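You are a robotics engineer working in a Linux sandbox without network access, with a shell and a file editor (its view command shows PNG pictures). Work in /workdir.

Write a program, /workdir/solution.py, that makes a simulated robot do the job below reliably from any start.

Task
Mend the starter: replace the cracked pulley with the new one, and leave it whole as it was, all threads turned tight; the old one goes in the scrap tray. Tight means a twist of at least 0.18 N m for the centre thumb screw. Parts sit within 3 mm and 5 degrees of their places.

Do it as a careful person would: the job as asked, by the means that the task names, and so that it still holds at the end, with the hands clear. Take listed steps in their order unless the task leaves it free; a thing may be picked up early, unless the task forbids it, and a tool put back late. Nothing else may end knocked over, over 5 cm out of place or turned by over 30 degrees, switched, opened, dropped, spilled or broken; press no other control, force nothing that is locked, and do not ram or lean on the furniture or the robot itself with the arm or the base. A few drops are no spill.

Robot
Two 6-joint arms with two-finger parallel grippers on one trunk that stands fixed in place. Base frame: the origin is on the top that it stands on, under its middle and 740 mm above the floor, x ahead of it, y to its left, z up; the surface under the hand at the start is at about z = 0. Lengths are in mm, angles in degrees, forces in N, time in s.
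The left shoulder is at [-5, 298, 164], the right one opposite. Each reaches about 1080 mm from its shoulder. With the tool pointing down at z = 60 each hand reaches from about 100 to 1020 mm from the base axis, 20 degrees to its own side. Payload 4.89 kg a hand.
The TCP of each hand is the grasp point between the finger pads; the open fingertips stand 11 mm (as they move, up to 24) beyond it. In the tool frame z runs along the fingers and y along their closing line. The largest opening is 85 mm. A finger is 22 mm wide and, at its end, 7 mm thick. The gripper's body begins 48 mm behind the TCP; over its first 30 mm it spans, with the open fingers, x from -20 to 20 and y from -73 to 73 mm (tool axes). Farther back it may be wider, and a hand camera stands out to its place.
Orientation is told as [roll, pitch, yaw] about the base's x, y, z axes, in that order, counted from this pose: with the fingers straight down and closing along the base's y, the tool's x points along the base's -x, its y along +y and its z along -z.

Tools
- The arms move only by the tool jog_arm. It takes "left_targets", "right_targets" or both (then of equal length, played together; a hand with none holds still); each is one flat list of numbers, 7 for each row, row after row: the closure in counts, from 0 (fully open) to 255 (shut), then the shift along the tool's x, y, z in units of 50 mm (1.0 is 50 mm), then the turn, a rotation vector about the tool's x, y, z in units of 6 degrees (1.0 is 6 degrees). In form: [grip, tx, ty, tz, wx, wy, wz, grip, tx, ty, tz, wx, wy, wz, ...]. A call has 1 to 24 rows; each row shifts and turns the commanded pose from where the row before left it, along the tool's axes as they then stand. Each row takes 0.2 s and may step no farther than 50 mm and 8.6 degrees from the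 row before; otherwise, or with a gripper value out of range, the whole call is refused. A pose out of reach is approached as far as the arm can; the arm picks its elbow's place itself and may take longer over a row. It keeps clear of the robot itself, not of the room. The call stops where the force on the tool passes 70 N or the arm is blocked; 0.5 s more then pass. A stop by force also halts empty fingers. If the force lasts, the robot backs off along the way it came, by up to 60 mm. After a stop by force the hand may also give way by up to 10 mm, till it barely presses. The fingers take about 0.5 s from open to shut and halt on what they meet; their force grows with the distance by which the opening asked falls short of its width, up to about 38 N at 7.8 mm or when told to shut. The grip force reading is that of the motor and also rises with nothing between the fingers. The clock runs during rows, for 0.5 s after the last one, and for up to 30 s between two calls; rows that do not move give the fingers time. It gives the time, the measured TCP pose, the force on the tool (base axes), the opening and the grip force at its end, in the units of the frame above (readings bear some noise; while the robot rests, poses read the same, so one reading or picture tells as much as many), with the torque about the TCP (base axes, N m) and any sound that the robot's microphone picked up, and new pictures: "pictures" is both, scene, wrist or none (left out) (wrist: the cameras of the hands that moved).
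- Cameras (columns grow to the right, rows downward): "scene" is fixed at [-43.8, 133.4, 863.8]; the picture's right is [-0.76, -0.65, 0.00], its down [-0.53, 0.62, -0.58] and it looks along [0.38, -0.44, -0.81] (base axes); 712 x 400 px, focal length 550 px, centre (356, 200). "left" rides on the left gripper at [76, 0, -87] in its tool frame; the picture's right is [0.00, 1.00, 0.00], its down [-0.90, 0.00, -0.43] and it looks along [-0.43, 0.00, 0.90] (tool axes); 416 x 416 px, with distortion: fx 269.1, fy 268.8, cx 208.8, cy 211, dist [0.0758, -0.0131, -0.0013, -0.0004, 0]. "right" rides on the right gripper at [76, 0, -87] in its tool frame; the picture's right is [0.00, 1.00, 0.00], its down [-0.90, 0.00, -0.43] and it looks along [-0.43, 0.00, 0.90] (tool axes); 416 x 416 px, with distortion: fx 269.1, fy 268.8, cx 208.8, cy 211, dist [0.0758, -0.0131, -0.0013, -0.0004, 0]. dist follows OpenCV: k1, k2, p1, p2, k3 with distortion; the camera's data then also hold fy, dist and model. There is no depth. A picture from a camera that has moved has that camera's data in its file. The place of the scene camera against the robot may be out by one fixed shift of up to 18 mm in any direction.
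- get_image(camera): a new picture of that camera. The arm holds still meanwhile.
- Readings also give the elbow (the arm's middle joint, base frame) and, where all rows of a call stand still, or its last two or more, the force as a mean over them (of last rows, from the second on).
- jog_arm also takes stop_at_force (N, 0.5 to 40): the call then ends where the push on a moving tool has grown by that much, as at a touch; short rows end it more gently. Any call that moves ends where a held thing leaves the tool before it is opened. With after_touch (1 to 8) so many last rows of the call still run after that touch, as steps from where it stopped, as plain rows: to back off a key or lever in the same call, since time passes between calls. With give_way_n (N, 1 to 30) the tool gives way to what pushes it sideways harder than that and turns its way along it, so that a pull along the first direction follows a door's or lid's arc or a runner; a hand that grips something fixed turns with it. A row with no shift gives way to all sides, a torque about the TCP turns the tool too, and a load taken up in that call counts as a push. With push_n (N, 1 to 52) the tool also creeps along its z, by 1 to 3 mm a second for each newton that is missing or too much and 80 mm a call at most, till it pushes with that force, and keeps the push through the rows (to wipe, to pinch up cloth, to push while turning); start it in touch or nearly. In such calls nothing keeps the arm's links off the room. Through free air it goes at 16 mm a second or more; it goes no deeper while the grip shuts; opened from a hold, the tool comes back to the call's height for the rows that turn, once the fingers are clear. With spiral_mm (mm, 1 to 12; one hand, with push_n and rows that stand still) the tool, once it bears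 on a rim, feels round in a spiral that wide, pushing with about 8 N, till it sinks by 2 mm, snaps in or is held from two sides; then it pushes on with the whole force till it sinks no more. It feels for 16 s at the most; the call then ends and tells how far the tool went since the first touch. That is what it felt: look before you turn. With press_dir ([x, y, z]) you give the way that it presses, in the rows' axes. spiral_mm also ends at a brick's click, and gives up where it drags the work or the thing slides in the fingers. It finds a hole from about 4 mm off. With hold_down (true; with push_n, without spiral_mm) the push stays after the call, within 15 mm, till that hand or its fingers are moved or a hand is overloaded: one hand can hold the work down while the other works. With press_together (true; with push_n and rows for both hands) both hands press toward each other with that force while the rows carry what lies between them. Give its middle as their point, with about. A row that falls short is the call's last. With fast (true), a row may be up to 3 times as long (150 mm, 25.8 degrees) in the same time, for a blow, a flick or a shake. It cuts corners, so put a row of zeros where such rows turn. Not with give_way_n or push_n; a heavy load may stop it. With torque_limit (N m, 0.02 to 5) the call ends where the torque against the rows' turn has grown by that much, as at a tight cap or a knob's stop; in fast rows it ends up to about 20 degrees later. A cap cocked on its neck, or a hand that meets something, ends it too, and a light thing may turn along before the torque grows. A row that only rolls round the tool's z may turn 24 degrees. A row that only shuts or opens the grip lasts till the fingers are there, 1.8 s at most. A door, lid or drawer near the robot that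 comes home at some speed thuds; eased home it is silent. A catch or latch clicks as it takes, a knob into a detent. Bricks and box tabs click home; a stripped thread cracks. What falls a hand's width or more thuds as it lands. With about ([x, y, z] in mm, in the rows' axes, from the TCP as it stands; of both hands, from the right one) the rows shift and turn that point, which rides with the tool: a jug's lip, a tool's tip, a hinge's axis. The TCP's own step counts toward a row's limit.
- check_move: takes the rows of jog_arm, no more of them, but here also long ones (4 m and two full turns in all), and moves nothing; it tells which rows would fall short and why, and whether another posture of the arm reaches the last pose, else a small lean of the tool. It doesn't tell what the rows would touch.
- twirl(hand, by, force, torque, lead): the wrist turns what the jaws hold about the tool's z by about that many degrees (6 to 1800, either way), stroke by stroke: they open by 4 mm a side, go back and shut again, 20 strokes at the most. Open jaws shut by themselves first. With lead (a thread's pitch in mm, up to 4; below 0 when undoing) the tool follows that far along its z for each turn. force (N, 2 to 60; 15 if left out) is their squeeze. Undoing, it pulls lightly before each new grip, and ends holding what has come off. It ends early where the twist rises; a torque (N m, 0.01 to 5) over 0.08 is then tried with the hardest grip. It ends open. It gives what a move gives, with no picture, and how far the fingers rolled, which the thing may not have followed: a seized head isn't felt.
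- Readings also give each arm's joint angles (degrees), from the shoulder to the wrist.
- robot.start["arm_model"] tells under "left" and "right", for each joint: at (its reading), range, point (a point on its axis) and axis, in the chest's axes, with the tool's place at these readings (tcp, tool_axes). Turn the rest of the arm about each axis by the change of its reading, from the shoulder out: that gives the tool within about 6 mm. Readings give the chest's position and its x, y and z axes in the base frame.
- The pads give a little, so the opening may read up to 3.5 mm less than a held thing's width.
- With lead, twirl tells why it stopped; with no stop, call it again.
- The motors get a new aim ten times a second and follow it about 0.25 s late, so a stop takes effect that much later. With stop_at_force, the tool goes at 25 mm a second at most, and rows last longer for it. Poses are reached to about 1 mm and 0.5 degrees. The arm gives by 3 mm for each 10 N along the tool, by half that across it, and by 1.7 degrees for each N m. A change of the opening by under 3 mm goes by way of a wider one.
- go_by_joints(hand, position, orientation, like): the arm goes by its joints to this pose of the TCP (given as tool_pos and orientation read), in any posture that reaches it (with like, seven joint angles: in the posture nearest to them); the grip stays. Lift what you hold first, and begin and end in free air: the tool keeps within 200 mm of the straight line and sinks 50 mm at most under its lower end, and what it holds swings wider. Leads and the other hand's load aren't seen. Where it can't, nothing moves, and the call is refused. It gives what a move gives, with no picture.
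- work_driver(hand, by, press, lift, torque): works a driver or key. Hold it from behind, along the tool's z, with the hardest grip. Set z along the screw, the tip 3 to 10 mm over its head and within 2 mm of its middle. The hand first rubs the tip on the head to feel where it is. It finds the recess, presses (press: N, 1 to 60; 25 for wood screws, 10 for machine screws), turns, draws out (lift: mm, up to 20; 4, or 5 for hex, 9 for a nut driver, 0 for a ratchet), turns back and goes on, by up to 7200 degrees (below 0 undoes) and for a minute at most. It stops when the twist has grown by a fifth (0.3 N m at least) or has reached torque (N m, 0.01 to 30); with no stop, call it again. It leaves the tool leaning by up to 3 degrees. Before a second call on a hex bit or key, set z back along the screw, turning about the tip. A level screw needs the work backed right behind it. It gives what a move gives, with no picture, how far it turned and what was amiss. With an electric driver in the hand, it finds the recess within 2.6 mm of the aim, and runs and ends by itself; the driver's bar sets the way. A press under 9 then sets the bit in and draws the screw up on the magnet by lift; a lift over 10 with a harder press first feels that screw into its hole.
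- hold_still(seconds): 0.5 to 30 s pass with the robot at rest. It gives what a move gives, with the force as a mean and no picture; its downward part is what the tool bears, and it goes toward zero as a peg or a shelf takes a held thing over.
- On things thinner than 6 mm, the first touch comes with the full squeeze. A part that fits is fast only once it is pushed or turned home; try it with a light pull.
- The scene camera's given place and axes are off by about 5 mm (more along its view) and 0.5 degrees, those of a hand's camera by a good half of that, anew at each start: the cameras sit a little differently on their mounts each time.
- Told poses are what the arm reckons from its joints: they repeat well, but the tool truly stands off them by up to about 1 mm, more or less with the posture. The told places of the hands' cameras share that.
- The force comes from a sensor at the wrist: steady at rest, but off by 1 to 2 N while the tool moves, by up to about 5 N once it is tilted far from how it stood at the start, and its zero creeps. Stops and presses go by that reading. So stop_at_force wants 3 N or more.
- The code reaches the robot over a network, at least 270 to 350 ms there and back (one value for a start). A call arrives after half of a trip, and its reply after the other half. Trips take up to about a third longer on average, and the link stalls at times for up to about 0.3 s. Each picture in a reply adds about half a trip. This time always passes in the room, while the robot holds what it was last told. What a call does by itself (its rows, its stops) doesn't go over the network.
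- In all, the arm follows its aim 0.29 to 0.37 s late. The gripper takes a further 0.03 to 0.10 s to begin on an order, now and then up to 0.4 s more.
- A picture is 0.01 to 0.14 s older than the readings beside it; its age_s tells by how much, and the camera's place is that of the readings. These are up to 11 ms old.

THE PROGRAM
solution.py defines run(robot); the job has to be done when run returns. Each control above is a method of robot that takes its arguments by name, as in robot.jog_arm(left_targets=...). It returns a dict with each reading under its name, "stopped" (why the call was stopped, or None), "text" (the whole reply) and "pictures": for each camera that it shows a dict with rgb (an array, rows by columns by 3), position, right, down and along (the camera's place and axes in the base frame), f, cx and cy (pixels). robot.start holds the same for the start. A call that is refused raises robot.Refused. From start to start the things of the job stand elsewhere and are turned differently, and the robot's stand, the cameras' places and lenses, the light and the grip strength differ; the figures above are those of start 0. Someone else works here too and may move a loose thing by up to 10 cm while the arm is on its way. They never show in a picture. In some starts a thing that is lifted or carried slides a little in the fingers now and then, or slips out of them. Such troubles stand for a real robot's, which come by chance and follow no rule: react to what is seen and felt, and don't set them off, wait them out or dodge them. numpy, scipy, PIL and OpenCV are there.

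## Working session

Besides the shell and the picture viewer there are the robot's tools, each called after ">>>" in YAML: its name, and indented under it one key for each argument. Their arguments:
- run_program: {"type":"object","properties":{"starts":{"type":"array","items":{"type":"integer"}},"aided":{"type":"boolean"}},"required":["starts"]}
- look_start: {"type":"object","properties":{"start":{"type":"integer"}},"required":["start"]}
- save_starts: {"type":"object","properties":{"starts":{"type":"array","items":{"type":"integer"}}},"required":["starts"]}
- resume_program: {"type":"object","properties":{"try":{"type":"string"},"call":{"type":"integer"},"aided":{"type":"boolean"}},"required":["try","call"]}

Start 0 reads:
t: 0.0
left_tool_pos: [560.6, -1.6, 301.6]
left_orientation: [0.0, 0.1, 0.0]
left_contact_force: [0.0, 0.0, 0.0]
left_moment: [0.0, 0.0, 0.0]
left_width: 85.1
left_gripper_force: 0.2
left_joint angles: [28.2, 20.5, 0.0, 72.1, 92.6, 90.0, 28.3]
left_elbow: [188.0, 343.1, 561.9]
right_tool_pos: [148.3, -792.4, 271.1]
right_orientation: [0.0, 0.0, -0.1]
right_contact_force: [0.0, 0.0, 0.0]
right_moment: [0.0, 0.0, 0.0]
right_width: 85.1
right_gripper_force: 0.0
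right_joint angles: [-97.1, -17.8, 0.0, 115.9, 98.1, 90.0, -97.0]
right_elbow: [82.9, -292.1, 568.9]
chest position: [0.1, -0.1, 164.0]
chest axes: [[1.0, -0.0004, 0.0], [0.0004, 1.0, 0.0], [0.0, 0.0, 1.0]]
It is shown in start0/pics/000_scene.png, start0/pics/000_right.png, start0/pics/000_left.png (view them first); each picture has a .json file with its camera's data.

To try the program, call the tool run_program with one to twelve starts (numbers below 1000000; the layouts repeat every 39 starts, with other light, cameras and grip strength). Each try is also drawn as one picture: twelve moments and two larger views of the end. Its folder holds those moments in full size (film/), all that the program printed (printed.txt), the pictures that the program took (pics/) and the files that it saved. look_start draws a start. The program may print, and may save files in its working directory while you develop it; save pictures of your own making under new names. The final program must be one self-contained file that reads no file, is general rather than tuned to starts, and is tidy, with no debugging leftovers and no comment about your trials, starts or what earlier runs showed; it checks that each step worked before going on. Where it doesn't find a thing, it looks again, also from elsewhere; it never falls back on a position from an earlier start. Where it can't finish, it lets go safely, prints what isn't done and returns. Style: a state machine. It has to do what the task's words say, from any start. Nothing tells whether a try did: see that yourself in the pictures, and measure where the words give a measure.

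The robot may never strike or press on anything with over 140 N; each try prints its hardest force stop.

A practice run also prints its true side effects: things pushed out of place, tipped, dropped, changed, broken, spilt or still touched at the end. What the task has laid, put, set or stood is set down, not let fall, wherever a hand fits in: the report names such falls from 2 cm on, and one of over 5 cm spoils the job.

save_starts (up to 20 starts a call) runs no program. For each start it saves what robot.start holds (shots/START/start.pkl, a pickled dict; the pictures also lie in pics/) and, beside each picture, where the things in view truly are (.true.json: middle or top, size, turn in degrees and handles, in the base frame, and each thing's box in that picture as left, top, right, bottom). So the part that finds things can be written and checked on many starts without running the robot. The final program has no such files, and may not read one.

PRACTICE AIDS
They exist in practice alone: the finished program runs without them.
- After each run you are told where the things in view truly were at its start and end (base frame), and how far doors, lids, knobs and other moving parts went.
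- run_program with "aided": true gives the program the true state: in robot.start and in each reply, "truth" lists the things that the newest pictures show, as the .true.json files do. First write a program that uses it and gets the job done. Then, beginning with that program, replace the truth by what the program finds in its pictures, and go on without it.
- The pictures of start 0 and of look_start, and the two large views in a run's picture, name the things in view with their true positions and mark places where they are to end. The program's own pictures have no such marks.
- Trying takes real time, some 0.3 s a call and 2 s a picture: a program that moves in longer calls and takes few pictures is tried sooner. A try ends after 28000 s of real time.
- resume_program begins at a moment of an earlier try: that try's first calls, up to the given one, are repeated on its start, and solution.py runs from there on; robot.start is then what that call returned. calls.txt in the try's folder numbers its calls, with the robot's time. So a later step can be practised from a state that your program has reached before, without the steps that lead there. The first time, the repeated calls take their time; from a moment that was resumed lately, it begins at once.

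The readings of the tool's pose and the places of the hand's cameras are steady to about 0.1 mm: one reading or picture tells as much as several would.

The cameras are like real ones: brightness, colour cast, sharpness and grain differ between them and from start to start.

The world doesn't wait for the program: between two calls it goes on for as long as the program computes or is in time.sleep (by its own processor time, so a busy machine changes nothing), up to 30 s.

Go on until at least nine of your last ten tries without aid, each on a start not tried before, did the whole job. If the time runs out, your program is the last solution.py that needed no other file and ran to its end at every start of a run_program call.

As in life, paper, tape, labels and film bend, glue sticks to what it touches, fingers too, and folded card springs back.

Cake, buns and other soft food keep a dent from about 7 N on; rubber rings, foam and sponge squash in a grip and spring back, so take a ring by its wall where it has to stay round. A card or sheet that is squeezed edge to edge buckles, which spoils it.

```bash
cd /workdir; ls -laR . | head -50; cat start0/pics/*.json; nproc; free -g; python3 -V
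```

```text
.:
total 16
drwxr-xr-x  4 agent agent 4096 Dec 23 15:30 .
drwxr-xr-x 22 root  root  4096 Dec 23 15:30 ..
drwxr-xr-x  2 agent agent 4096 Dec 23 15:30 pics
drwxr-xr-x  3 agent agent 4096 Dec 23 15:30 start0

./pics:
total 8
drwxr-xr-x 2 agent agent 4096 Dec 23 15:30 .
drwxr-xr-x 4 agent agent 4096 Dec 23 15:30 ..

./start0:
total 12
drwxr-xr-x 3 agent agent 4096 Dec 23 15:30 .
drwxr-xr-x 4 agent agent 4096 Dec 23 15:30 ..
drwxr-xr-x 2 agent agent 4096 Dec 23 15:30 pics

./start0/pics:
total 848
drwxr-xr-x 2 agent agent   4096 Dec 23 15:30 .
drwxr-xr-x 3 agent agent   4096 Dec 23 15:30 ..
-rw-r--r-- 1 agent agent    266 Jan  1  1970 000_left.json
-rw-r--r-- 1 agent agent 180564 Jan  1  1970 000_left.png
-rw-r--r-- 1 agent agent    271 Jan  1  1970 000_right.json
-rw-r--r-- 1 agent agent 228545 Jan  1  1970 000_right.png
-rw-r--r-- 1 agent agent    196 Jan  1  1970 000_scene.json
-rw-r--r-- 1 agent agent 430370 Jan  1  1970 000_scene.png
{"position": [484.5, -1.4, 389.4], "right": [0.0001, 1.0, -0.0003], "down": [0.9028, -0.0, 0.43], "along": [0.43, -0.0003, -0.9028], "f": 269.1, "cx": 208.8, "cy": 211.0, "fy": 268.8, "dist": [0.0758, -0.0131, -0.0013, -0.0004, 0], "model": "radial", "age_s": 0.024}{"position": [71.7, -790.9, 358.8], "right": [0.0015, 1.0, 0.0002], "down": [0.9023, -0.0015, 0.431], "along": [0.431, -0.0005, -0.9023], "f": 269.1, "cx": 208.8, "cy": 211.0, "fy": 268.8, "dist": [0.0758, -0.0131, -0.0013, -0.0004, 0], "model": "radial", "age_s": 0.037}{"position": [-43.8, 133.4, 863.8], "right": [-0.7587, -0.6514, 0.0], "down": [-0.5285, 0.6156, -0.5845], "along": [0.3807, -0.4435, -0.8114], "f": 549.5, "cx": 356.0, "cy": 200.0, "age_s": 0.073}2
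               total        used        free      shared  buff/cache   available
Mem:               3           0           3           0           0           3
Swap:              0           0           0
Python 3.13.15
```

View /workdir/start0/pics/000_scene.png

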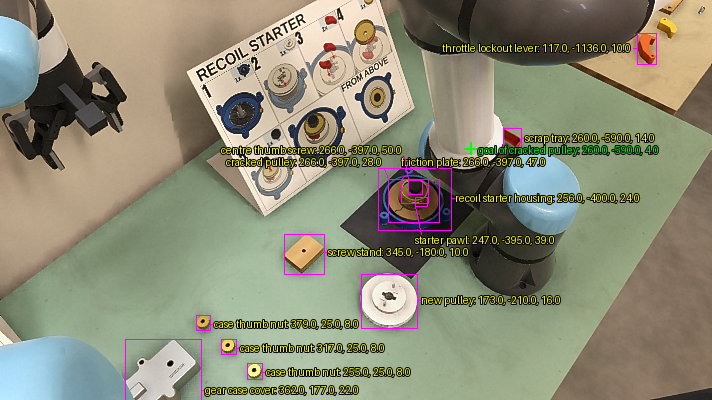

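View /workdir/start0/pics/000_left.png

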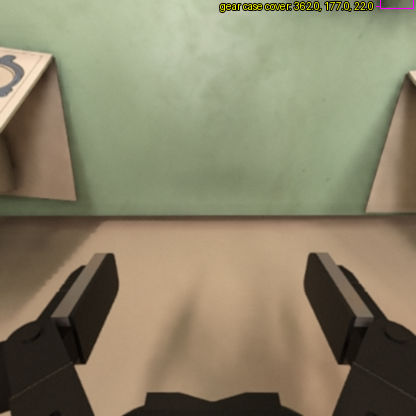

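View /workdir/start0/pics/000_right.png

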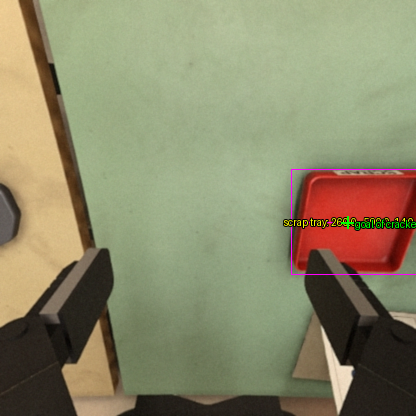

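>>> save_starts:
  starts: [0,1,2,3,4,5,6,7,8,9,10,11,12,13,14,15,16,17,18,19]

```text
shots/0: start.pkl, pics/000_scene.true.json, pics/000_right.true.json, pics/000_left.true.json
shots/1: start.pkl, pics/000_scene.true.json, pics/000_right.true.json, pics/000_left.true.json
shots/2: start.pkl, pics/000_scene.true.json, pics/000_right.true.json, pics/000_left.true.json
shots/3: start.pkl, pics/000_scene.true.json, pics/000_right.true.json, pics/000_left.true.json
shots/4: start.pkl, pics/000_scene.true.json, pics/000_right.true.json, pics/000_left.true.json
shots/5: start.pkl, pics/000_scene.true.json, pics/000_right.true.json, pics/000_left.true.json
shots/6: start.pkl, pics/000_scene.true.json, pics/000_right.true.json, pics/000_left.true.json
shots/7: start.pkl, pics/000_scene.true.json, pics/000_right.true.json, pics/000_left.true.json
shots/8: start.pkl, pics/000_scene.true.json, pics/000_right.true.json, pics/000_left.true.json
shots/9: start.pkl, pics/000_scene.true.json, pics/000_right.true.json, pics/000_left.true.json
shots/10: start.pkl, pics/000_scene.true.json, pics/000_right.true.json, pics/000_left.true.json
shots/11: start.pkl, pics/000_scene.true.json, pics/000_right.true.json, pics/000_left.true.json
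shots/12: start.pkl, pics/000_scene.true.json, pics/000_right.true.json, pics/000_left.true.json
shots/13: start.pkl, pics/000_scene.true.json, pics/000_right.true.json, pics/000_left.true.json
shots/14: start.pkl, pics/000_scene.true.json, pics/000_right.true.json, pics/000_left.true.json
shots/15: start.pkl, pics/000_scene.true.json, pics/000_right.true.json, pics/000_left.true.json
shots/16: start.pkl, pics/000_scene.true.json, pics/000_right.true.json, pics/000_left.true.json
shots/17: start.pkl, pics/000_scene.true.json, pics/000_right.true.json, pics/000_left.true.json
shots/18: start.pkl, pics/000_scene.true.json, pics/000_right.true.json, pics/000_left.true.json
shots/19: start.pkl, pics/000_scene.true.json, pics/000_right.true.json, pics/000_left.true.json
```

>>> look_start:
  start: 1

```text
t: 0.0
left_tool_pos: [383.6, -63.0, 321.6]
left_orientation: [0.0, -0.1, 0.0]
left_contact_force: [0.0, 0.0, 0.0]
left_moment: [0.0, 0.0, 0.0]
left_width: 85.2
left_gripper_force: 0.1
left_joint angles: [42.8, 10.0, 0.0, 82.8, 92.9, 90.0, 42.9]
left_elbow: [108.8, 365.0, 583.1]
right_tool_pos: [403.1, -487.6, 250.0]
right_orientation: [0.0, -0.1, 0.0]
right_contact_force: [0.0, 0.0, 0.0]
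right_moment: [0.0, 0.0, 0.0]
right_width: 85.2
right_gripper_force: 0.1
right_joint angles: [-33.7, -22.7, 0.0, 122.1, 99.5, 90.0, -33.7]
right_elbow: [-72.9, -323.0, 556.1]
chest position: [-0.1, 0.2, 163.8]
chest axes: [[1.0, 0.0, 0.0], [0.0, 1.0, 0.0], [0.0, 0.0, 1.0]]
pictures: runs/002_start1/pics/000_scene.png, runs/002_start1/pics/000_right.png, runs/002_start1/pics/000_left.png
```

```bash
cd /workdir; ls shots/0 shots/0/pics; cat shots/0/pics/000_scene.true.json; echo; cat shots/0/pics/000_right.true.json; echo; python3 -c "
import pickle
d=pickle.load(open('shots/0/start.pkl','rb'))
for k,v in d.items():
    if k=='pictures':
        for c,p in v.items():
            print(c,{a:(b if a!='rgb' else b.shape) for a,b in p.items()})
    else: print(k,repr(v))
"
```

```text
shots/0:
pics
start.pkl

shots/0/pics:
000_left.json
000_left.png
000_left.true.json
000_right.json
000_right.png
000_right.true.json
000_scene.json
000_scene.png
000_scene.true.json
{"time_s": 0.0, "things": [{"name": "recoil starter housing", "centre": [256.0, -400.0, 24.0], "size": [137.0, 136.0, 42.0], "yaw": -75.0, "tilt": 0, "foot_top_z": [3.0, 45.0], "box": [378, 168, 451, 230]}, {"name": "new pulley", "centre": [173.0, -210.0, 16.0], "size": [96.0, 96.0, 32.0], "yaw": -164.0, "tilt": 0, "foot_top_z": [0.0, 32.0], "box": [361, 274, 417, 328]}, {"name": "starter pawl", "centre": [247.0, -395.0, 39.0], "size": [26.0, 15.0, 10.0], "yaw": 105.0, "tilt": 0, "foot_top_z": [34.0, 44.0], "box": [415, 197, 427, 206]}, {"name": "friction plate", "centre": [266.0, -397.0, 47.0], "size": [50.0, 50.0, 14.0], "yaw": -75.0, "tilt": 0, "foot_top_z": [40.0, 54.0], "box": [401, 179, 428, 203]}, {"name": "centre thumb screw", "centre": [266.0, -397.0, 50.0], "size": [26.0, 26.0, 31.0], "yaw": -75.0, "tilt":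 0, "foot_top_z": [35.0, 66.0], "box": [408, 180, 422, 194]}, {"name": "cracked pulley", "centre": [266.0, -397.0, 28.0], "size": [96.0, 96.0, 32.0], "yaw": -75.0, "tilt": 0, "foot_top_z": [12.0, 44.0], "box": [388, 179, 439, 222]}, {"name": "scrap", "top": [260.0, -590.0, 4.0], "size": [144.0, 144.0], "yaw": -90.0}, {"name": "case thumb nut", "centre": [379.0, 25.0, 8.0], "size": [22.0, 22.0, 16.0], "yaw": -90.0, "tilt": 0, "foot_top_z": [0.0, 16.0], "box": [196, 315, 210, 330]}, {"name": "scrap tray", "centre": [260.0, -590.0, 14.0], "size": [150.0, 150.0, 28.0], "yaw": -90.0, "tilt": 0, "foot_top_z": [0.0, 28.0], "box": [503, 128, 521, 149]}, {"name": "case thumb nut", "centre": [317.0, 25.0, 8.0], "size": [22.0, 22.0, 16.0], "yaw": -90.0, "tilt": 0, "foot_top_z": [0.0, 16.0], "box": [221, 339, 236, 354]}, {"name": "gear case cover", "centre": [362.0, 177.0, 22.0], "size": [205.0, 110.0, 45.0], "yaw": -90.0, "tilt": 0, "foot_top_z": [0.0, 45.0], "box": [125, 339, 201, 400]}, {"name": "screw stand", "centre": [345.0, -180.0, 10.0], "size": [60.0, 44.0, 20.0], "yaw": -90.0, "tilt": 0, "foot_top_z": [0.0, 20.0], "box": [284, 234, 324, 274]}, {"name": "case thumb nut", "centre": [255.0, 25.0, 8.0], "size": [22.0, 22.0, 16.0], "yaw": -90.0, "tilt": 0, "foot_top_z": [0.0, 16.0], "box": [247, 363, 262, 379]}, {"name": "throttle lockout lever", "centre": [117.0, -1136.0, 10.0], "size": [82.0, 55.0, 19.0], "yaw": -84.0, "tilt": 0, "foot_top_z": [0.0, 19.0], "box": [637, 33, 656, 64]}]}
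{"time_s": 0.0, "things": [{"name": "recoil starter housing", "centre": [256.0, -400.0, 24.0], "size": [137.0, 136.0, 42.0], "yaw": -75.0, "tilt": 0, "foot_top_z": [3.0, 45.0]}, {"name": "new pulley", "centre": [173.0, -210.0, 16.0], "size": [96.0, 96.0, 32.0], "yaw": -164.0, "tilt": 0, "foot_top_z": [0.0, 32.0]}, {"name": "starter pawl", "centre": [247.0, -395.0, 39.0], "size": [26.0, 15.0, 10.0], "yaw": 105.0, "tilt": 0, "foot_top_z": [34.0, 44.0]}, {"name": "friction plate", "centre": [266.0, -397.0, 47.0], "size": [50.0, 50.0, 14.0], "yaw": -75.0, "tilt": 0, "foot_top_z": [40.0, 54.0]}, {"name": "centre thumb screw", "centre": [266.0, -397.0, 50.0], "size": [26.0, 26.0, 31.0], "yaw": -75.0, "tilt": 0, "foot_top_z": [35.0, 66.0]}, {"name": "cracked pulley", "centre": [266.0, -397.0, 28.0], "size": [96.0, 96.0, 32.0], "yaw": -75.0, "tilt": 0, "foot_top_z": [12.0, 44.0]}, {"name": "scrap", "top": [260.0, -590.0, 4.0], "size": [144.0, 144.0], "yaw": -90.0}, {"name": "case thumb nut", "centre": [379.0, 25.0, 8.0], "size": [22.0, 22.0, 16.0], "yaw": -90.0, "tilt": 0, "foot_top_z": [0.0, 16.0]}, {"name": "scrap tray", "centre": [260.0, -590.0, 14.0], "size": [150.0, 150.0, 28.0], "yaw": -90.0, "tilt": 0, "foot_top_z": [0.0, 28.0], "box": [291, 169, 421, 274]}, {"name": "case thumb nut", "centre": [317.0, 25.0, 8.0], "size": [22.0, 22.0, 16.0], "yaw": -90.0, "tilt": 0, "foot_top_z": [0.0, 16.0]}, {"name": "gear case cover", "centre": [362.0, 177.0, 22.0], "size": [205.0, 110.0, 45.0], "yaw": -90.0, "tilt": 0, "foot_top_z": [0.0, 45.0]}, {"name": "screw stand", "centre": [345.0, -180.0, 10.0], "size": [60.0, 44.0, 20.0], "yaw": -90.0, "tilt": 0, "foot_top_z": [0.0, 20.0]}, {"name": "case thumb nut", "centre": [255.0, 25.0, 8.0], "size": [22.0, 22.0, 16.0], "yaw": -90.0, "tilt":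 0, "foot_top_z": [0.0, 16.0]}, {"name": "throttle lockout lever", "centre": [117.0, -1136.0, 10.0], "size": [82.0, 55.0, 19.0], "yaw": -84.0, "tilt": 0, "foot_top_z": [0.0, 19.0]}]}
stopped None
text 't: 0.0\nleft_tool_pos: [560.6, -1.6, 301.6]\nleft_orientation: [0.0, 0.1, 0.0]\nleft_contact_force: [0.0, 0.0, 0.0]\nleft_moment: [0.0, 0.0, 0.0]\nleft_width: 85.1\nleft_gripper_force: 0.2\nleft_joint angles: [28.2, 20.5, 0.0, 72.1, 92.6, 90.0, 28.3]\nleft_elbow: [188.0, 343.1, 561.9]\nright_tool_pos: [148.3, -792.4, 271.1]\nright_orientation: [0.0, 0.0, -0.1]\nright_contact_force: [0.0, 0.0, 0.0]\nright_moment: [0.0, 0.0, 0.0]\nright_width: 85.1\nright_gripper_force: 0.0\nright_joint angles: [-97.1, -17.8, 0.0, 115.9, 98.1, 90.0, -97.0]\nright_elbow: [82.9, -292.1, 568.9]\nchest position: [0.1, -0.1, 164.0]\nchest axes: [[1.0, -0.0004, 0.0], [0.0004, 1.0, 0.0], [0.0, 0.0, 1.0]]'
t 0.0
left_tool_pos [560.6, -1.6, 301.6]
left_orientation [0.0, 0.1, 0.0]
left_contact_force [0.0, 0.0, 0.0]
left_moment [0.0, 0.0, 0.0]
left_width 85.1
left_gripper_force 0.2
left_joint angles [28.2, 20.5, 0.0, 72.1, 92.6, 90.0, 28.3]
left_elbow [188.0, 343.1, 561.9]
right_tool_pos [148.3, -792.4, 271.1]
right_orientation [0.0, 0.0, -0.1]
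right_contact_force [0.0, 0.0, 0.0]
right_moment [0.0, 0.0, 0.0]
right_width 85.1
right_gripper_force 0.0
right_joint angles [-97.1, -17.8, 0.0, 115.9, 98.1, 90.0, -97.0]
right_elbow [82.9, -292.1, 568.9]
chest position [0.1, -0.1, 164.0]
chest axes [[1.0, -0.0004, 0.0], [0.0004, 1.0, 0.0], [0.0, 0.0, 1.0]]
scene {'position': array([-43.8, 133.4, 863.8]), 'right': array([-0.7587, -0.6514,  0.    ]), 'down': array([-0.5285,  0.6156, -0.5845]), 'along': array([ 0.3807, -0.4435, -0.8114]), 'f': 549.5, 'cx': 356.0, 'cy': 200.0, 'age_s': 0.073, 'rgb': (400, 712, 3)}
right {'position': array([  71.7, -790.9,  358.8]), 'right': array([1.5e-03, 1.0e+00, 2.0e-04]), 'down': array([ 0.9023, -0.0015,  0.431 ]), 'along': array([ 4.310e-01, -5.000e-04, -9.023e-01]), 'f': 269.1, 'cx': 208.8, 'cy': 211.0, 'fy': 268.8, 'dist': array([ 0.0758, -0.0131, -0.0013, -0.0004,  0.    ]), 'model': 'radial', 'age_s': 0.037, 'rgb': (416, 416, 3)}
left {'position': array([484.5,  -1.4, 389.4]), 'right': array([ 1.e-04,  1.e+00, -3.e-04]), 'down': array([ 0.9028, -0.    ,  0.43  ]), 'along': array([ 4.300e-01, -3.000e-04, -9.028e-01]), 'f': 269.1, 'cx': 208.8, 'cy': 211.0, 'fy': 268.8, 'dist': array([ 0.0758, -0.0131, -0.0013, -0.0004,  0.    ]), 'model': 'radial', 'age_s': 0.024, 'rgb': (416, 416, 3)}
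arm_model {'left': {'at': [28.24, 20.55, 0.0, 72.12, 92.59, 89.96, 28.28], 'range': [[-170.0, 170.0], [-95.0, 112.0], [0.0, 0.0], [2.0, 164.0], [-66.0, 273.0], [-170.0, 170.0], [-175.0, 175.0]], 'point': [[60.0, 420.0, 0.0], [-5.3, 298.4, 0.0], [-5.3, 298.4, 0.0], [188.1, 343.2, 398.0], [533.1, 158.0, 379.7], [473.0, 46.1, 379.7], [560.9, -1.2, 279.6]], 'axis': [[0.0, 0.0, -1.0], [0.4732, 0.881, 0.0], [0.0, 0.0, 0.0], [0.4732, 0.881, 0.0], [-0.4732, -0.881, 0.0], [0.881, -0.4732, -0.0014], [0.0015, -0.0001, 1.0]], 'slides': [False, False, False, False, False, False, False], 'tcp': [560.7, -1.2, 137.6], 'tool_axes': [[-1.0, -0.0007, 0.0015], [-0.0007, 1.0, 0.0001], [-0.0015, 0.0001, -1.0]]}, 'right': {'at': [-97.06, -17.76, 0.0, 115.87, 98.08, 90.04, -97.02], 'range': [[-170.0, 170.0], [-95.0, 112.0], [0.0, 0.0], [2.0, 164.0], [-66.0, 273.0], [-170.0, 170.0], [-175.0, 175.0]], 'point': [[60.0, -420.0, 0.0], [197.0, -437.0, 0.0], [197.0, -437.0, 0.0], [82.9, -292.2, 404.8], [35.2, -677.3, 349.5], [161.2, -693.0, 349.5], [148.8, -792.1, 249.4]], 'axis': [[0.0, 0.0, 1.0], [0.9924, -0.123, 0.0], [0.0, 0.0, 0.0], [0.9924, -0.123, 0.0], [-0.9924, 0.123, 0.0], [0.123, 0.9924, 0.0005], [-0.0006, 0.0006, -1.0]], 'slides': [False, False, False, False, False, False, False], 'tcp': [148.8, -792.1, 107.4], 'tool_axes': [[-1.0, 0.0007, 0.0006], [0.0007, 1.0, 0.0006], [-0.0006, 0.0006, -1.0]]}}
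```

View /workdir/runs/002_start1/pics/000_scene.png

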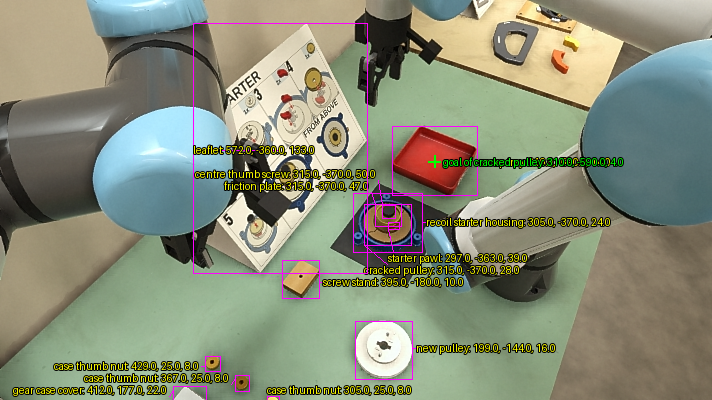

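View /workdir/runs/002_start1/pics/000_right.png

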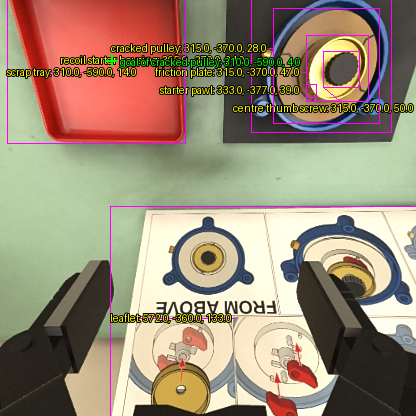

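>>> save_starts:
  starts: [20,21,22,23,24,25]

```text
shots/20: start.pkl, pics/000_scene.true.json, pics/000_right.true.json, pics/000_left.true.json
shots/21: start.pkl, pics/000_scene.true.json, pics/000_right.true.json, pics/000_left.true.json
shots/22: start.pkl, pics/000_scene.true.json, pics/000_right.true.json, pics/000_left.true.json
shots/23: start.pkl, pics/000_scene.true.json, pics/000_right.true.json, pics/000_left.true.json
shots/24: start.pkl, pics/000_scene.true.json, pics/000_right.true.json, pics/000_left.true.json
shots/25: start.pkl, pics/000_scene.true.json, pics/000_right.true.json, pics/000_left.true.json
```

```bash
cd /workdir; cat > summ.py <<'E'
import json,pickle,glob,os
for s in sorted(int(x) for x in os.listdir('shots')):
    d=pickle.load(open(f'shots/{s}/start.pkl','rb'))
    th={}
    for c in ['scene','left','right']:
        for t in json.load(open(f'shots/{s}/pics/000_{c}.true.json'))['things']:
            th[(t['name'],tuple(t.get('centre',t.get('top'))))]=t
    print('---',s,'L',d['left_tool_pos'],d['left_orientation'],'R',d['right_tool_pos'],d['right_orientation'],d['right_joint angles'],'chest',d['chest position'],'cam',d['pictures']['scene']['position'])
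    print('   ', '; '.join(f"{k[0]} {[int(v) for v in k[1]]} y{t['yaw']:.0f}" for k,t in sorted(th.items()) if k[0] in('recoil starter housing','new pulley','starter pawl','cracked pulley','scrap tray','screw stand','leaflet','friction plate')))
    print('     others:',sorted(set(k[0] for k in th)-set(('recoil starter housing','new pulley','starter pawl','cracked pulley','scrap tray','screw stand','leaflet','friction plate','scrap','centre thumb screw'))))
E
python3 summ.py
```

```text
--- 0 L [560.6, -1.6, 301.6] [0.0, 0.1, 0.0] R [148.3, -792.4, 271.1] [0.0, 0.0, -0.1] [-97.1, -17.8, 0.0, 115.9, 98.1, 90.0, -97.0] chest [0.1, -0.1, 164.0] cam [-43.8 133.4 863.8]
    cracked pulley [266, -397, 28] y-75; friction plate [266, -397, 47] y-75; new pulley [173, -210, 16] y-164; recoil starter housing [256, -400, 24] y-75; scrap tray [260, -590, 14] y-90; screw stand [345, -180, 10] y-90; starter pawl [247, -395, 39] y105
     others: ['case thumb nut', 'gear case cover', 'throttle lockout lever']
--- 1 L [383.6, -63.0, 321.6] [0.0, -0.1, 0.0] R [403.1, -487.6, 250.0] [0.0, -0.1, 0.0] [-33.7, -22.7, 0.0, 122.1, 99.5, 90.0, -33.7] chest [-0.1, 0.2, 163.8] cam [ 98.8 125.1 765.4]
    cracked pulley [315, -370, 28] y-90; friction plate [315, -370, 47] y-90; leaflet [572, -360, 133] y-89; new pulley [199, -144, 16] y-171; recoil starter housing [305, -370, 24] y-90; scrap tray [310, -590, 14] y-90; screw stand [395, -180, 10] y-90; starter pawl [297, -363, 39] y90; starter pawl [333, -377, 39] y-90
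     others: ['case thumb nut', 'gear case cover', 'grease stopper']
--- 2 L [561.4, -4.2, 328.7] [-0.1, -0.1, 0.0] R [208.3, -912.5, 321.2] [0.1, 0.0, 0.0] [-88.3, 0.7, 0.0, 93.0, 93.7, 90.0, -88.4] chest [0.0, 0.1, 164.0] cam [  -34.7 -1392.9   339.5]
    cracked pulley [215, -420, 28] y-90; friction plate [215, -420, 47] y-90; new pulley [167, -213, 16] y-118; recoil starter housing [205, -420, 24] y-90; scrap tray [210, -640, 14] y-90; starter pawl [233, -427, 39] y-90
     others: ['throttle lockout lever', 'upper handle shell']
--- 3 L [469.6, -69.3, 251.1] [0.0, 0.0, 0.0] R [207.9, -913.9, 243.5] [0.0, 0.0, 0.0] [-88.4, 2.6, 0.0, 102.6, 105.2, 90.0, -88.4] chest [-0.0, 0.1, 164.2] cam [  -12.9 -1363.1   396.8]
    cracked pulley [215, -420, 28] y-90; friction plate [215, -420, 47] y-90; leaflet [461, -423, 133] y-84; new pulley [148, -214, 16] y28; recoil starter housing [205, -420, 24] y-90; scrap tray [210, -640, 14] y-90; screw stand [295, -230, 10] y-90; starter pawl [233, -427, 39] y-90
     others: ['case thumb nut', 'gear case cover', 'upper handle shell']
--- 4 L [551.7, -100.4, 245.6] [0.0, 0.0, 0.0] R [174.5, -814.9, 243.7] [0.2, -0.1, 0.1] [-92.9, -12.4, 0.0, 116.2, 103.6, 89.9, -93.0] chest [0.0, 0.1, 163.9] cam [-161.   434.4 1453.1]
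    cracked pulley [293, -375, 28] y-69; friction plate [293, -375, 47] y-69; leaflet [573, -382, 133] y-99; new pulley [258, -155, 16] y-65; recoil starter housing [284, -379, 24] y-69; scrap tray [310, -590, 14] y-90; screw stand [395, -180, 10] y-90
     others: ['case thumb nut', 'gear case cover', 'pin block']
--- 5 L [470.4, -66.4, 247.2] [-0.1, 0.0, -0.1] R [387.4, -502.8, 258.3] [-0.2, -0.1, 0.0] [-37.4, -24.9, 0.0, 122.2, 97.4, 90.1, -37.5] chest [-0.0, 0.0, 164.1] cam [ -120.4 -1097.5   834.5]
    cracked pulley [315, -270, 28] y-90; friction plate [315, -270, 47] y-90; leaflet [556, -388, 133] y-96; recoil starter housing [305, -270, 24] y-90; scrap tray [310, -490, 14] y-90; screw stand [395, -80, 10] y-90; starter pawl [332, -277, 39] y-90
     others: ['case thumb nut', 'gear case cover', 'grease stopper']
--- 6 L [387.6, -29.5, 338.9] [0.0, 0.0, 0.0] R [440.7, -477.0, 261.8] [0.0, -0.1, 0.0] [-28.9, -17.2, 0.0, 116.9, 99.8, 90.0, -28.9] chest [0.1, -0.2, 164.0] cam [   9.5 -839.8  737.9]
    cracked pulley [319, -368, 28] y-82; friction plate [319, -368, 47] y-82; leaflet [613, -438, 133] y-95; new pulley [273, -160, 16] y39; recoil starter housing [309, -369, 24] y-82; scrap tray [310, -590, 14] y-90; screw stand [395, -180, 10] y-90; starter pawl [338, -372, 39] y-83
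     others: ['case thumb nut', 'dowel pin', 'gear case cover', 'grease stopper']
--- 7 L [471.6, -53.6, 285.6] [0.0, 0.0, 0.0] R [517.5, -600.9, 336.5] [0.0, -0.1, -0.1] [-37.4, -2.5, 0.0, 94.0, 91.6, 89.9, -37.3] chest [-0.0, -0.1, 164.0] cam [ 15.7 144.9 779.3]
    cracked pulley [315, -320, 28] y-90; friction plate [315, -320, 47] y-90; leaflet [598, -326, 133] y-97; new pulley [143, -118, 16] y161; recoil starter housing [305, -320, 24] y-90; scrap tray [310, -540, 14] y-90; screw stand [395, -130, 10] y-90
     others: ['case thumb nut', 'gear case cover', 'pin block']
--- 8 L [475.0, -20.7, 289.7] [0.0, -0.1, 0.0] R [439.1, -465.2, 290.0] [0.0, -0.1, 0.0] [-27.3, -18.2, 0.0, 113.5, 95.3, 89.9, -27.3] chest [-0.1, 0.1, 164.2] cam [  16.9 -896.3  681.8]
    cracked pulley [316, -337, 28] y-77; friction plate [316, -337, 47] y-77; leaflet [549, -380, 133] y-90; new pulley [240, -123, 16] y88; recoil starter housing [306, -339, 24] y-77; scrap tray [310, -540, 14] y-90; screw stand [395, -130, 10] y-90; starter pawl [334, -340, 39] y-78
     others: ['case thumb nut', 'gear case cover', 'grease stopper', 'pin block']
--- 9 L [469.6, -66.0, 255.1] [-0.1, 0.0, -0.1] R [208.2, -914.6, 340.0] [0.1, 0.0, 0.0] [-88.4, 0.9, 0.0, 90.0, 90.9, 90.0, -88.4] chest [0.2, 0.2, 164.0] cam [ -154.6 -1314.7   396.5]
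    cracked pulley [215, -420, 28] y-90; friction plate [215, -420, 47] y-90; leaflet [465, -377, 133] y-86; new pulley [159, -187, 16] y-110; recoil starter housing [205, -420, 24] y-90; scrap tray [210, -640, 14] y-90; screw stand [295, -230, 10] y-90; starter pawl [197, -413, 39] y90
     others: ['case thumb nut', 'gear case cover']
--- 10 L [384.6, -48.4, 331.4] [0.0, 0.0, -0.1] R [206.1, -928.8, 287.1] [0.0, 0.0, 0.0] [-88.6, 3.3, 0.0, 95.4, 98.7, 90.0, -88.7] chest [0.1, 0.1, 163.9] cam [ -295.1 -1658.8   457. ]
    cracked pulley [215, -420, 28] y-90; friction plate [215, -420, 47] y-90; leaflet [438, -405, 133] y-91; new pulley [29, -268, 16] y74; recoil starter housing [205, -420, 24] y-90; scrap tray [210, -640, 14] y-90; screw stand [295, -230, 10] y-90
     others: ['case thumb nut', 'gear case cover', 'pin block', 'throttle lockout lever', 'upper handle shell']
--- 11 L [561.0, -11.1, 340.3] [0.0, -0.1, 0.0] R [403.2, -473.7, 292.5] [-0.1, 0.1, 0.0] [-31.5, -23.7, 0.0, 116.4, 92.7, 90.1, -31.5] chest [-0.1, -0.1, 163.9] cam [ 69.9 225.3 795.8]
    cracked pulley [315, -320, 28] y-90; friction plate [315, -320, 47] y-90; leaflet [590, -343, 133] y-95; new pulley [267, -160, 16] y95; recoil starter housing [305, -320, 24] y-90; scrap tray [310, -540, 14] y-90; screw stand [395, -130, 10] y-90; starter pawl [297, -313, 39] y90; starter pawl [333, -327, 39] y-90
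     others: ['case thumb nut', 'gear case cover']
--- 12 L [474.7, -2.0, 288.6] [0.0, 0.0, 0.0] R [207.4, -917.9, 260.7] [0.0, 0.1, 0.0] [-88.4, 2.6, 0.0, 100.1, 102.7, 90.1, -88.5] chest [0.1, 0.1, 164.1] cam [-542.3  581.7  438.2]
    cracked pulley [215, -420, 28] y-90; friction plate [215, -420, 47] y-90; leaflet [451, -385, 133] y-90; recoil starter housing [205, -420, 24] y-90; scrap tray [210, -640, 14] y-90; screw stand [295, -230, 10] y-90; starter pawl [197, -413, 39] y90
     others: ['case thumb nut', 'gear case cover', 'pin block', 'throttle lockout lever', 'upper handle shell']
--- 13 L [473.9, -25.0, 282.6] [0.0, 0.1, 0.0] R [411.9, -629.4, 291.9] [0.0, 0.0, 0.0] [-49.8, -14.0, 0.0, 110.2, 96.3, 90.0, -49.8] chest [0.2, 0.1, 163.9] cam [-316.8 -978.6  920.4]
    cracked pulley [315, -320, 28] y-90; friction plate [315, -320, 47] y-90; leaflet [581, -334, 133] y-97; new pulley [188, -153, 16] y143; recoil starter housing [305, -320, 24] y-90; scrap tray [310, -540, 14] y-90; screw stand [395, -130, 10] y-90
     others: ['case thumb nut', 'gear case cover', 'grease stopper', 'pin block']
--- 14 L [471.0, -57.3, 256.7] [0.0, -0.1, 0.0] R [403.2, -488.6, 260.6] [0.0, 0.0, 0.0] [-33.8, -22.8, 0.0, 120.6, 97.8, 90.0, -33.8] chest [0.0, 0.0, 164.0] cam [-75.3 348.9 992.6]
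    cracked pulley [315, -370, 28] y-90; friction plate [315, -370, 47] y-90; leaflet [625, -391, 133] y-90; new pulley [256, -149, 16] y-144; recoil starter housing [305, -370, 24] y-90; scrap tray [310, -590, 14] y-90; screw stand [395, -180, 10] y-90; starter pawl [333, -377, 39] y-90
     others: ['case thumb nut', 'gear case cover', 'pin block']
--- 15 L [471.4, -55.8, 245.5] [0.0, 0.0, 0.0] R [170.6, -811.1, 301.5] [0.0, 0.0, 0.0] [-93.5, -14.6, 0.0, 109.2, 94.7, 90.0, -93.4] chest [0.1, -0.0, 164.1] cam [ -47.8  362.9 1066.4]
    cracked pulley [265, -370, 28] y-90; friction plate [265, -370, 47] y-90; new pulley [112, -147, 16] y60; recoil starter housing [255, -370, 24] y-90; scrap tray [260, -590, 14] y-90; screw stand [345, -180, 10] y-90
     others: ['case thumb nut', 'gear case cover']
--- 16 L [471.2, -60.7, 246.9] [0.0, 0.0, 0.0] R [312.0, -783.9, 272.3] [0.0, 0.0, 0.0] [-73.0, -8.7, 0.0, 108.9, 100.3, 90.0, -73.0] chest [-0.1, -0.1, 163.9] cam [-99.9  48.8 814.7]
    cracked pulley [272, -282, 28] y-83; friction plate [272, -282, 47] y-83; leaflet [530, -389, 133] y-76; new pulley [197, -118, 16] y89; recoil starter housing [262, -284, 24] y-83; scrap tray [260, -490, 14] y-90; screw stand [345, -80, 10] y-90; starter pawl [253, -278, 39] y97
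     others: ['case thumb nut', 'gear case cover', 'throttle lockout lever', 'upper handle shell']
--- 17 L [473.1, -44.7, 262.0] [0.0, 0.0, -0.1] R [146.1, -790.7, 260.8] [0.0, 0.0, 0.0] [-97.5, -17.9, 0.0, 117.6, 99.7, 90.0, -97.6] chest [0.2, 0.0, 164.1] cam [-153.4  308.1  469.9]
    cracked pulley [265, -370, 28] y-90; friction plate [265, -370, 47] y-90; leaflet [483, -404, 133] y-89; new pulley [88, -214, 16] y-134; recoil starter housing [255, -370, 24] y-90; scrap tray [260, -590, 14] y-90; screw stand [345, -180, 10] y-90; starter pawl [247, -363, 39] y90
     others: ['case thumb nut', 'gear case cover', 'throttle lockout lever']
--- 18 L [385.2, -50.3, 326.9] [0.0, 0.0, 0.0] R [453.0, -580.8, 295.1] [0.0, 0.0, 0.0] [-40.7, -11.7, 0.0, 108.0, 96.2, 90.0, -40.6] chest [0.0, -0.0, 164.0] cam [-42.9 138.5 708.3]
    cracked pulley [315, -320, 28] y-90; friction plate [315, -320, 47] y-90; leaflet [593, -384, 133] y-100; new pulley [177, -103, 16] y152; recoil starter housing [305, -320, 24] y-90; scrap tray [310, -540, 14] y-90; screw stand [395, -130, 10] y-90; starter pawl [297, -313, 39] y90
     others: ['case thumb nut', 'gear case cover', 'grease stopper', 'pin block']
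--- 19 L [382.9, -66.1, 316.7] [0.0, 0.0, 0.0] R [479.4, -616.1, 253.5] [0.0, -0.1, -0.1] [-41.9, -5.2, 0.0, 108.7, 103.6, 90.0, -41.8] chest [0.0, 0.1, 163.7] cam [-336.7 -984.9  901.7]
    cracked pulley [313, -357, 28] y-100; friction plate [313, -357, 47] y-100; leaflet [587, -309, 133] y-100; new pulley [253, -63, 16] y173; recoil starter housing [303, -355, 24] y-100; scrap tray [310, -590, 14] y-90; screw stand [395, -180, 10] y-90
     others: ['case thumb nut', 'dowel pin', 'gear case cover', 'grease stopper', 'pin block']
--- 20 L [470.7, -61.2, 241.3] [0.0, 0.0, -0.1] R [386.0, -497.4, 294.9] [-0.1, -0.1, 0.0] [-36.8, -25.8, 0.0, 117.2, 91.6, 90.1, -36.8] chest [0.1, 0.1, 163.9] cam [-79.9 160.7 837.3]
    cracked pulley [315, -220, 28] y-90; friction plate [315, -220, 47] y-90; leaflet [606, -335, 133] y-83; new pulley [276, 59, 16] y142; recoil starter housing [305, -220, 24] y-90; scrap tray [310, -440, 14] y-90; screw stand [395, -30, 10] y-90; starter pawl [297, -213, 39] y90; starter pawl [332, -227, 39] y-90
     others: ['case thumb nut']
--- 21 L [469.1, -72.2, 268.6] [0.0, 0.0, -0.1] R [496.3, -570.8, 289.8] [0.0, -0.1, -0.1] [-35.9, -6.3, 0.0, 104.4, 98.1, 90.0, -35.9] chest [0.1, -0.1, 163.9] cam [ 37.4 122.1 759.2]
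    cracked pulley [315, -320, 28] y-90; friction plate [315, -320, 47] y-90; leaflet [570, -364, 133] y-96; new pulley [199, -113, 16] y137; recoil starter housing [305, -320, 24] y-90; scrap tray [310, -540, 14] y-90; screw stand [395, -130, 10] y-90
     others: ['case thumb nut', 'gear case cover']
--- 22 L [472.6, -44.1, 242.3] [0.0, 0.0, 0.0] R [207.5, -915.3, 282.2] [0.0, 0.0, 0.0] [-88.4, 1.7, 0.0, 97.8, 99.5, 90.0, -88.4] chest [0.0, -0.0, 163.9] cam [ -334.9 -1594.1   514.4]
    cracked pulley [215, -420, 28] y-90; friction plate [215, -420, 47] y-90; leaflet [452, -428, 133] y-95; recoil starter housing [205, -420, 24] y-90; scrap tray [210, -640, 14] y-90; screw stand [295, -230, 10] y-90
     others: ['case thumb nut', 'gear case cover', 'upper handle shell']
--- 23 L [468.9, -72.7, 270.8] [0.0, 0.0, -0.1] R [425.8, -577.1, 336.9] [-0.3, -0.2, 0.0] [-42.8, -16.1, 0.0, 105.2, 89.4, 90.1, -42.8] chest [-0.0, -0.2, 164.0] cam [-277.6  280.8  933.7]
    cracked pulley [315, -320, 28] y-90; friction plate [315, -320, 47] y-90; leaflet [572, -368, 133] y-83; new pulley [156, -158, 16] y66; recoil starter housing [305, -320, 24] y-90; scrap tray [310, -540, 14] y-90; screw stand [395, -130, 10] y-90; starter pawl [297, -313, 39] y90; starter pawl [332, -327, 39] y-90
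     others: ['case thumb nut', 'gear case cover']
--- 24 L [471.6, -53.5, 271.1] [0.0, 0.0, 0.0] R [207.5, -919.7, 268.0] [0.0, 0.0, 0.0] [-88.5, 2.6, 0.0, 98.9, 101.5, 90.0, -88.5] chest [0.1, -0.2, 164.1] cam [ -247.1 -1290.7   323. ]
    cracked pulley [215, -420, 28] y-90; friction plate [215, -420, 47] y-90; leaflet [465, -406, 133] y-84; recoil starter housing [205, -420, 24] y-90; scrap tray [210, -640, 14] y-90; screw stand [295, -230, 10] y-90; starter pawl [197, -413, 39] y90
     others: ['case thumb nut', 'gear case cover', 'upper handle shell']
--- 25 L [559.6, -37.1, 308.5] [0.0, 0.0, 0.0] R [455.9, -522.3, 308.7] [0.0, 0.0, 0.0] [-33.6, -14.3, 0.0, 107.9, 93.7, 90.0, -33.6] chest [0.0, 0.0, 164.0] cam [  205.  -1106.4   435.8]
    cracked pulley [315, -320, 28] y-90; friction plate [315, -320, 47] y-90; leaflet [571, -395, 133] y-81; new pulley [181, -122, 16] y84; recoil starter housing [305, -320, 24] y-90; scrap tray [310, -540, 14] y-90; screw stand [395, -130, 10] y-90; starter pawl [333, -327, 39] y-90
     others: ['case thumb nut', 'gear case cover', 'grease stopper']
```

>>> save_starts:
  starts: [26,27,28]

```text
shots/26: start.pkl, pics/000_scene.true.json, pics/000_right.true.json, pics/000_left.true.json
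shots/27: start.pkl, pics/000_scene.true.json, pics/000_right.true.json, pics/000_left.true.json
shots/28: start.pkl, pics/000_scene.true.json, pics/000_right.true.json, pics/000_left.true.json
```

```bash
cd /workdir; mkdir -p v; cat > mosaic.py <<'E'
import sys,cv2,numpy as np
def mosaic(ims,cols,out,w=None):
    if w: ims=[cv2.resize(i,(w,int(i.shape[0]*w/i.shape[1])),interpolation=cv2.INTER_AREA if w<i.shape[1] else cv2.INTER_CUBIC) for i in ims]
    H=max(i.shape[0] for i in ims);W=max(i.shape[1] for i in ims)
    rows=(len(ims)+cols-1)//cols
    m=np.zeros((rows*H,cols*W,3),np.uint8)
    for k,i in enumerate(ims):
        r,c=divmod(k,cols); m[r*H:r*H+i.shape[0],c*W:c*W+i.shape[1]]=i
    cv2.imwrite(out,m)
if __name__=='__main__':
    out=sys.argv[1];cols=int(sys.argv[2]);w=int(sys.argv[3])
    ims=[]
    for f in sys.argv[4:]:
        i=cv2.imread(f); cv2.putText(i,f.split('/')[-1][:-4] if 'shots' not in f else f.split('/')[1],(3,14),0,0.45,(0,255,255),1); ims.append(i)
    mosaic(ims,cols,out,w)
E
python3 mosaic.py v/m1.png 3 600 $(for s in 0 1 2 3 4 5 6 7 8 9 10 11; do echo shots/$s/pics/000_scene.png; done)
python3 mosaic.py v/m2.png 3 600 $(for s in 12 13 14 15 16 17 18 19 20 21 22 23; do echo shots/$s/pics/000_scene.png; done)
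```

```text
(no output)
```

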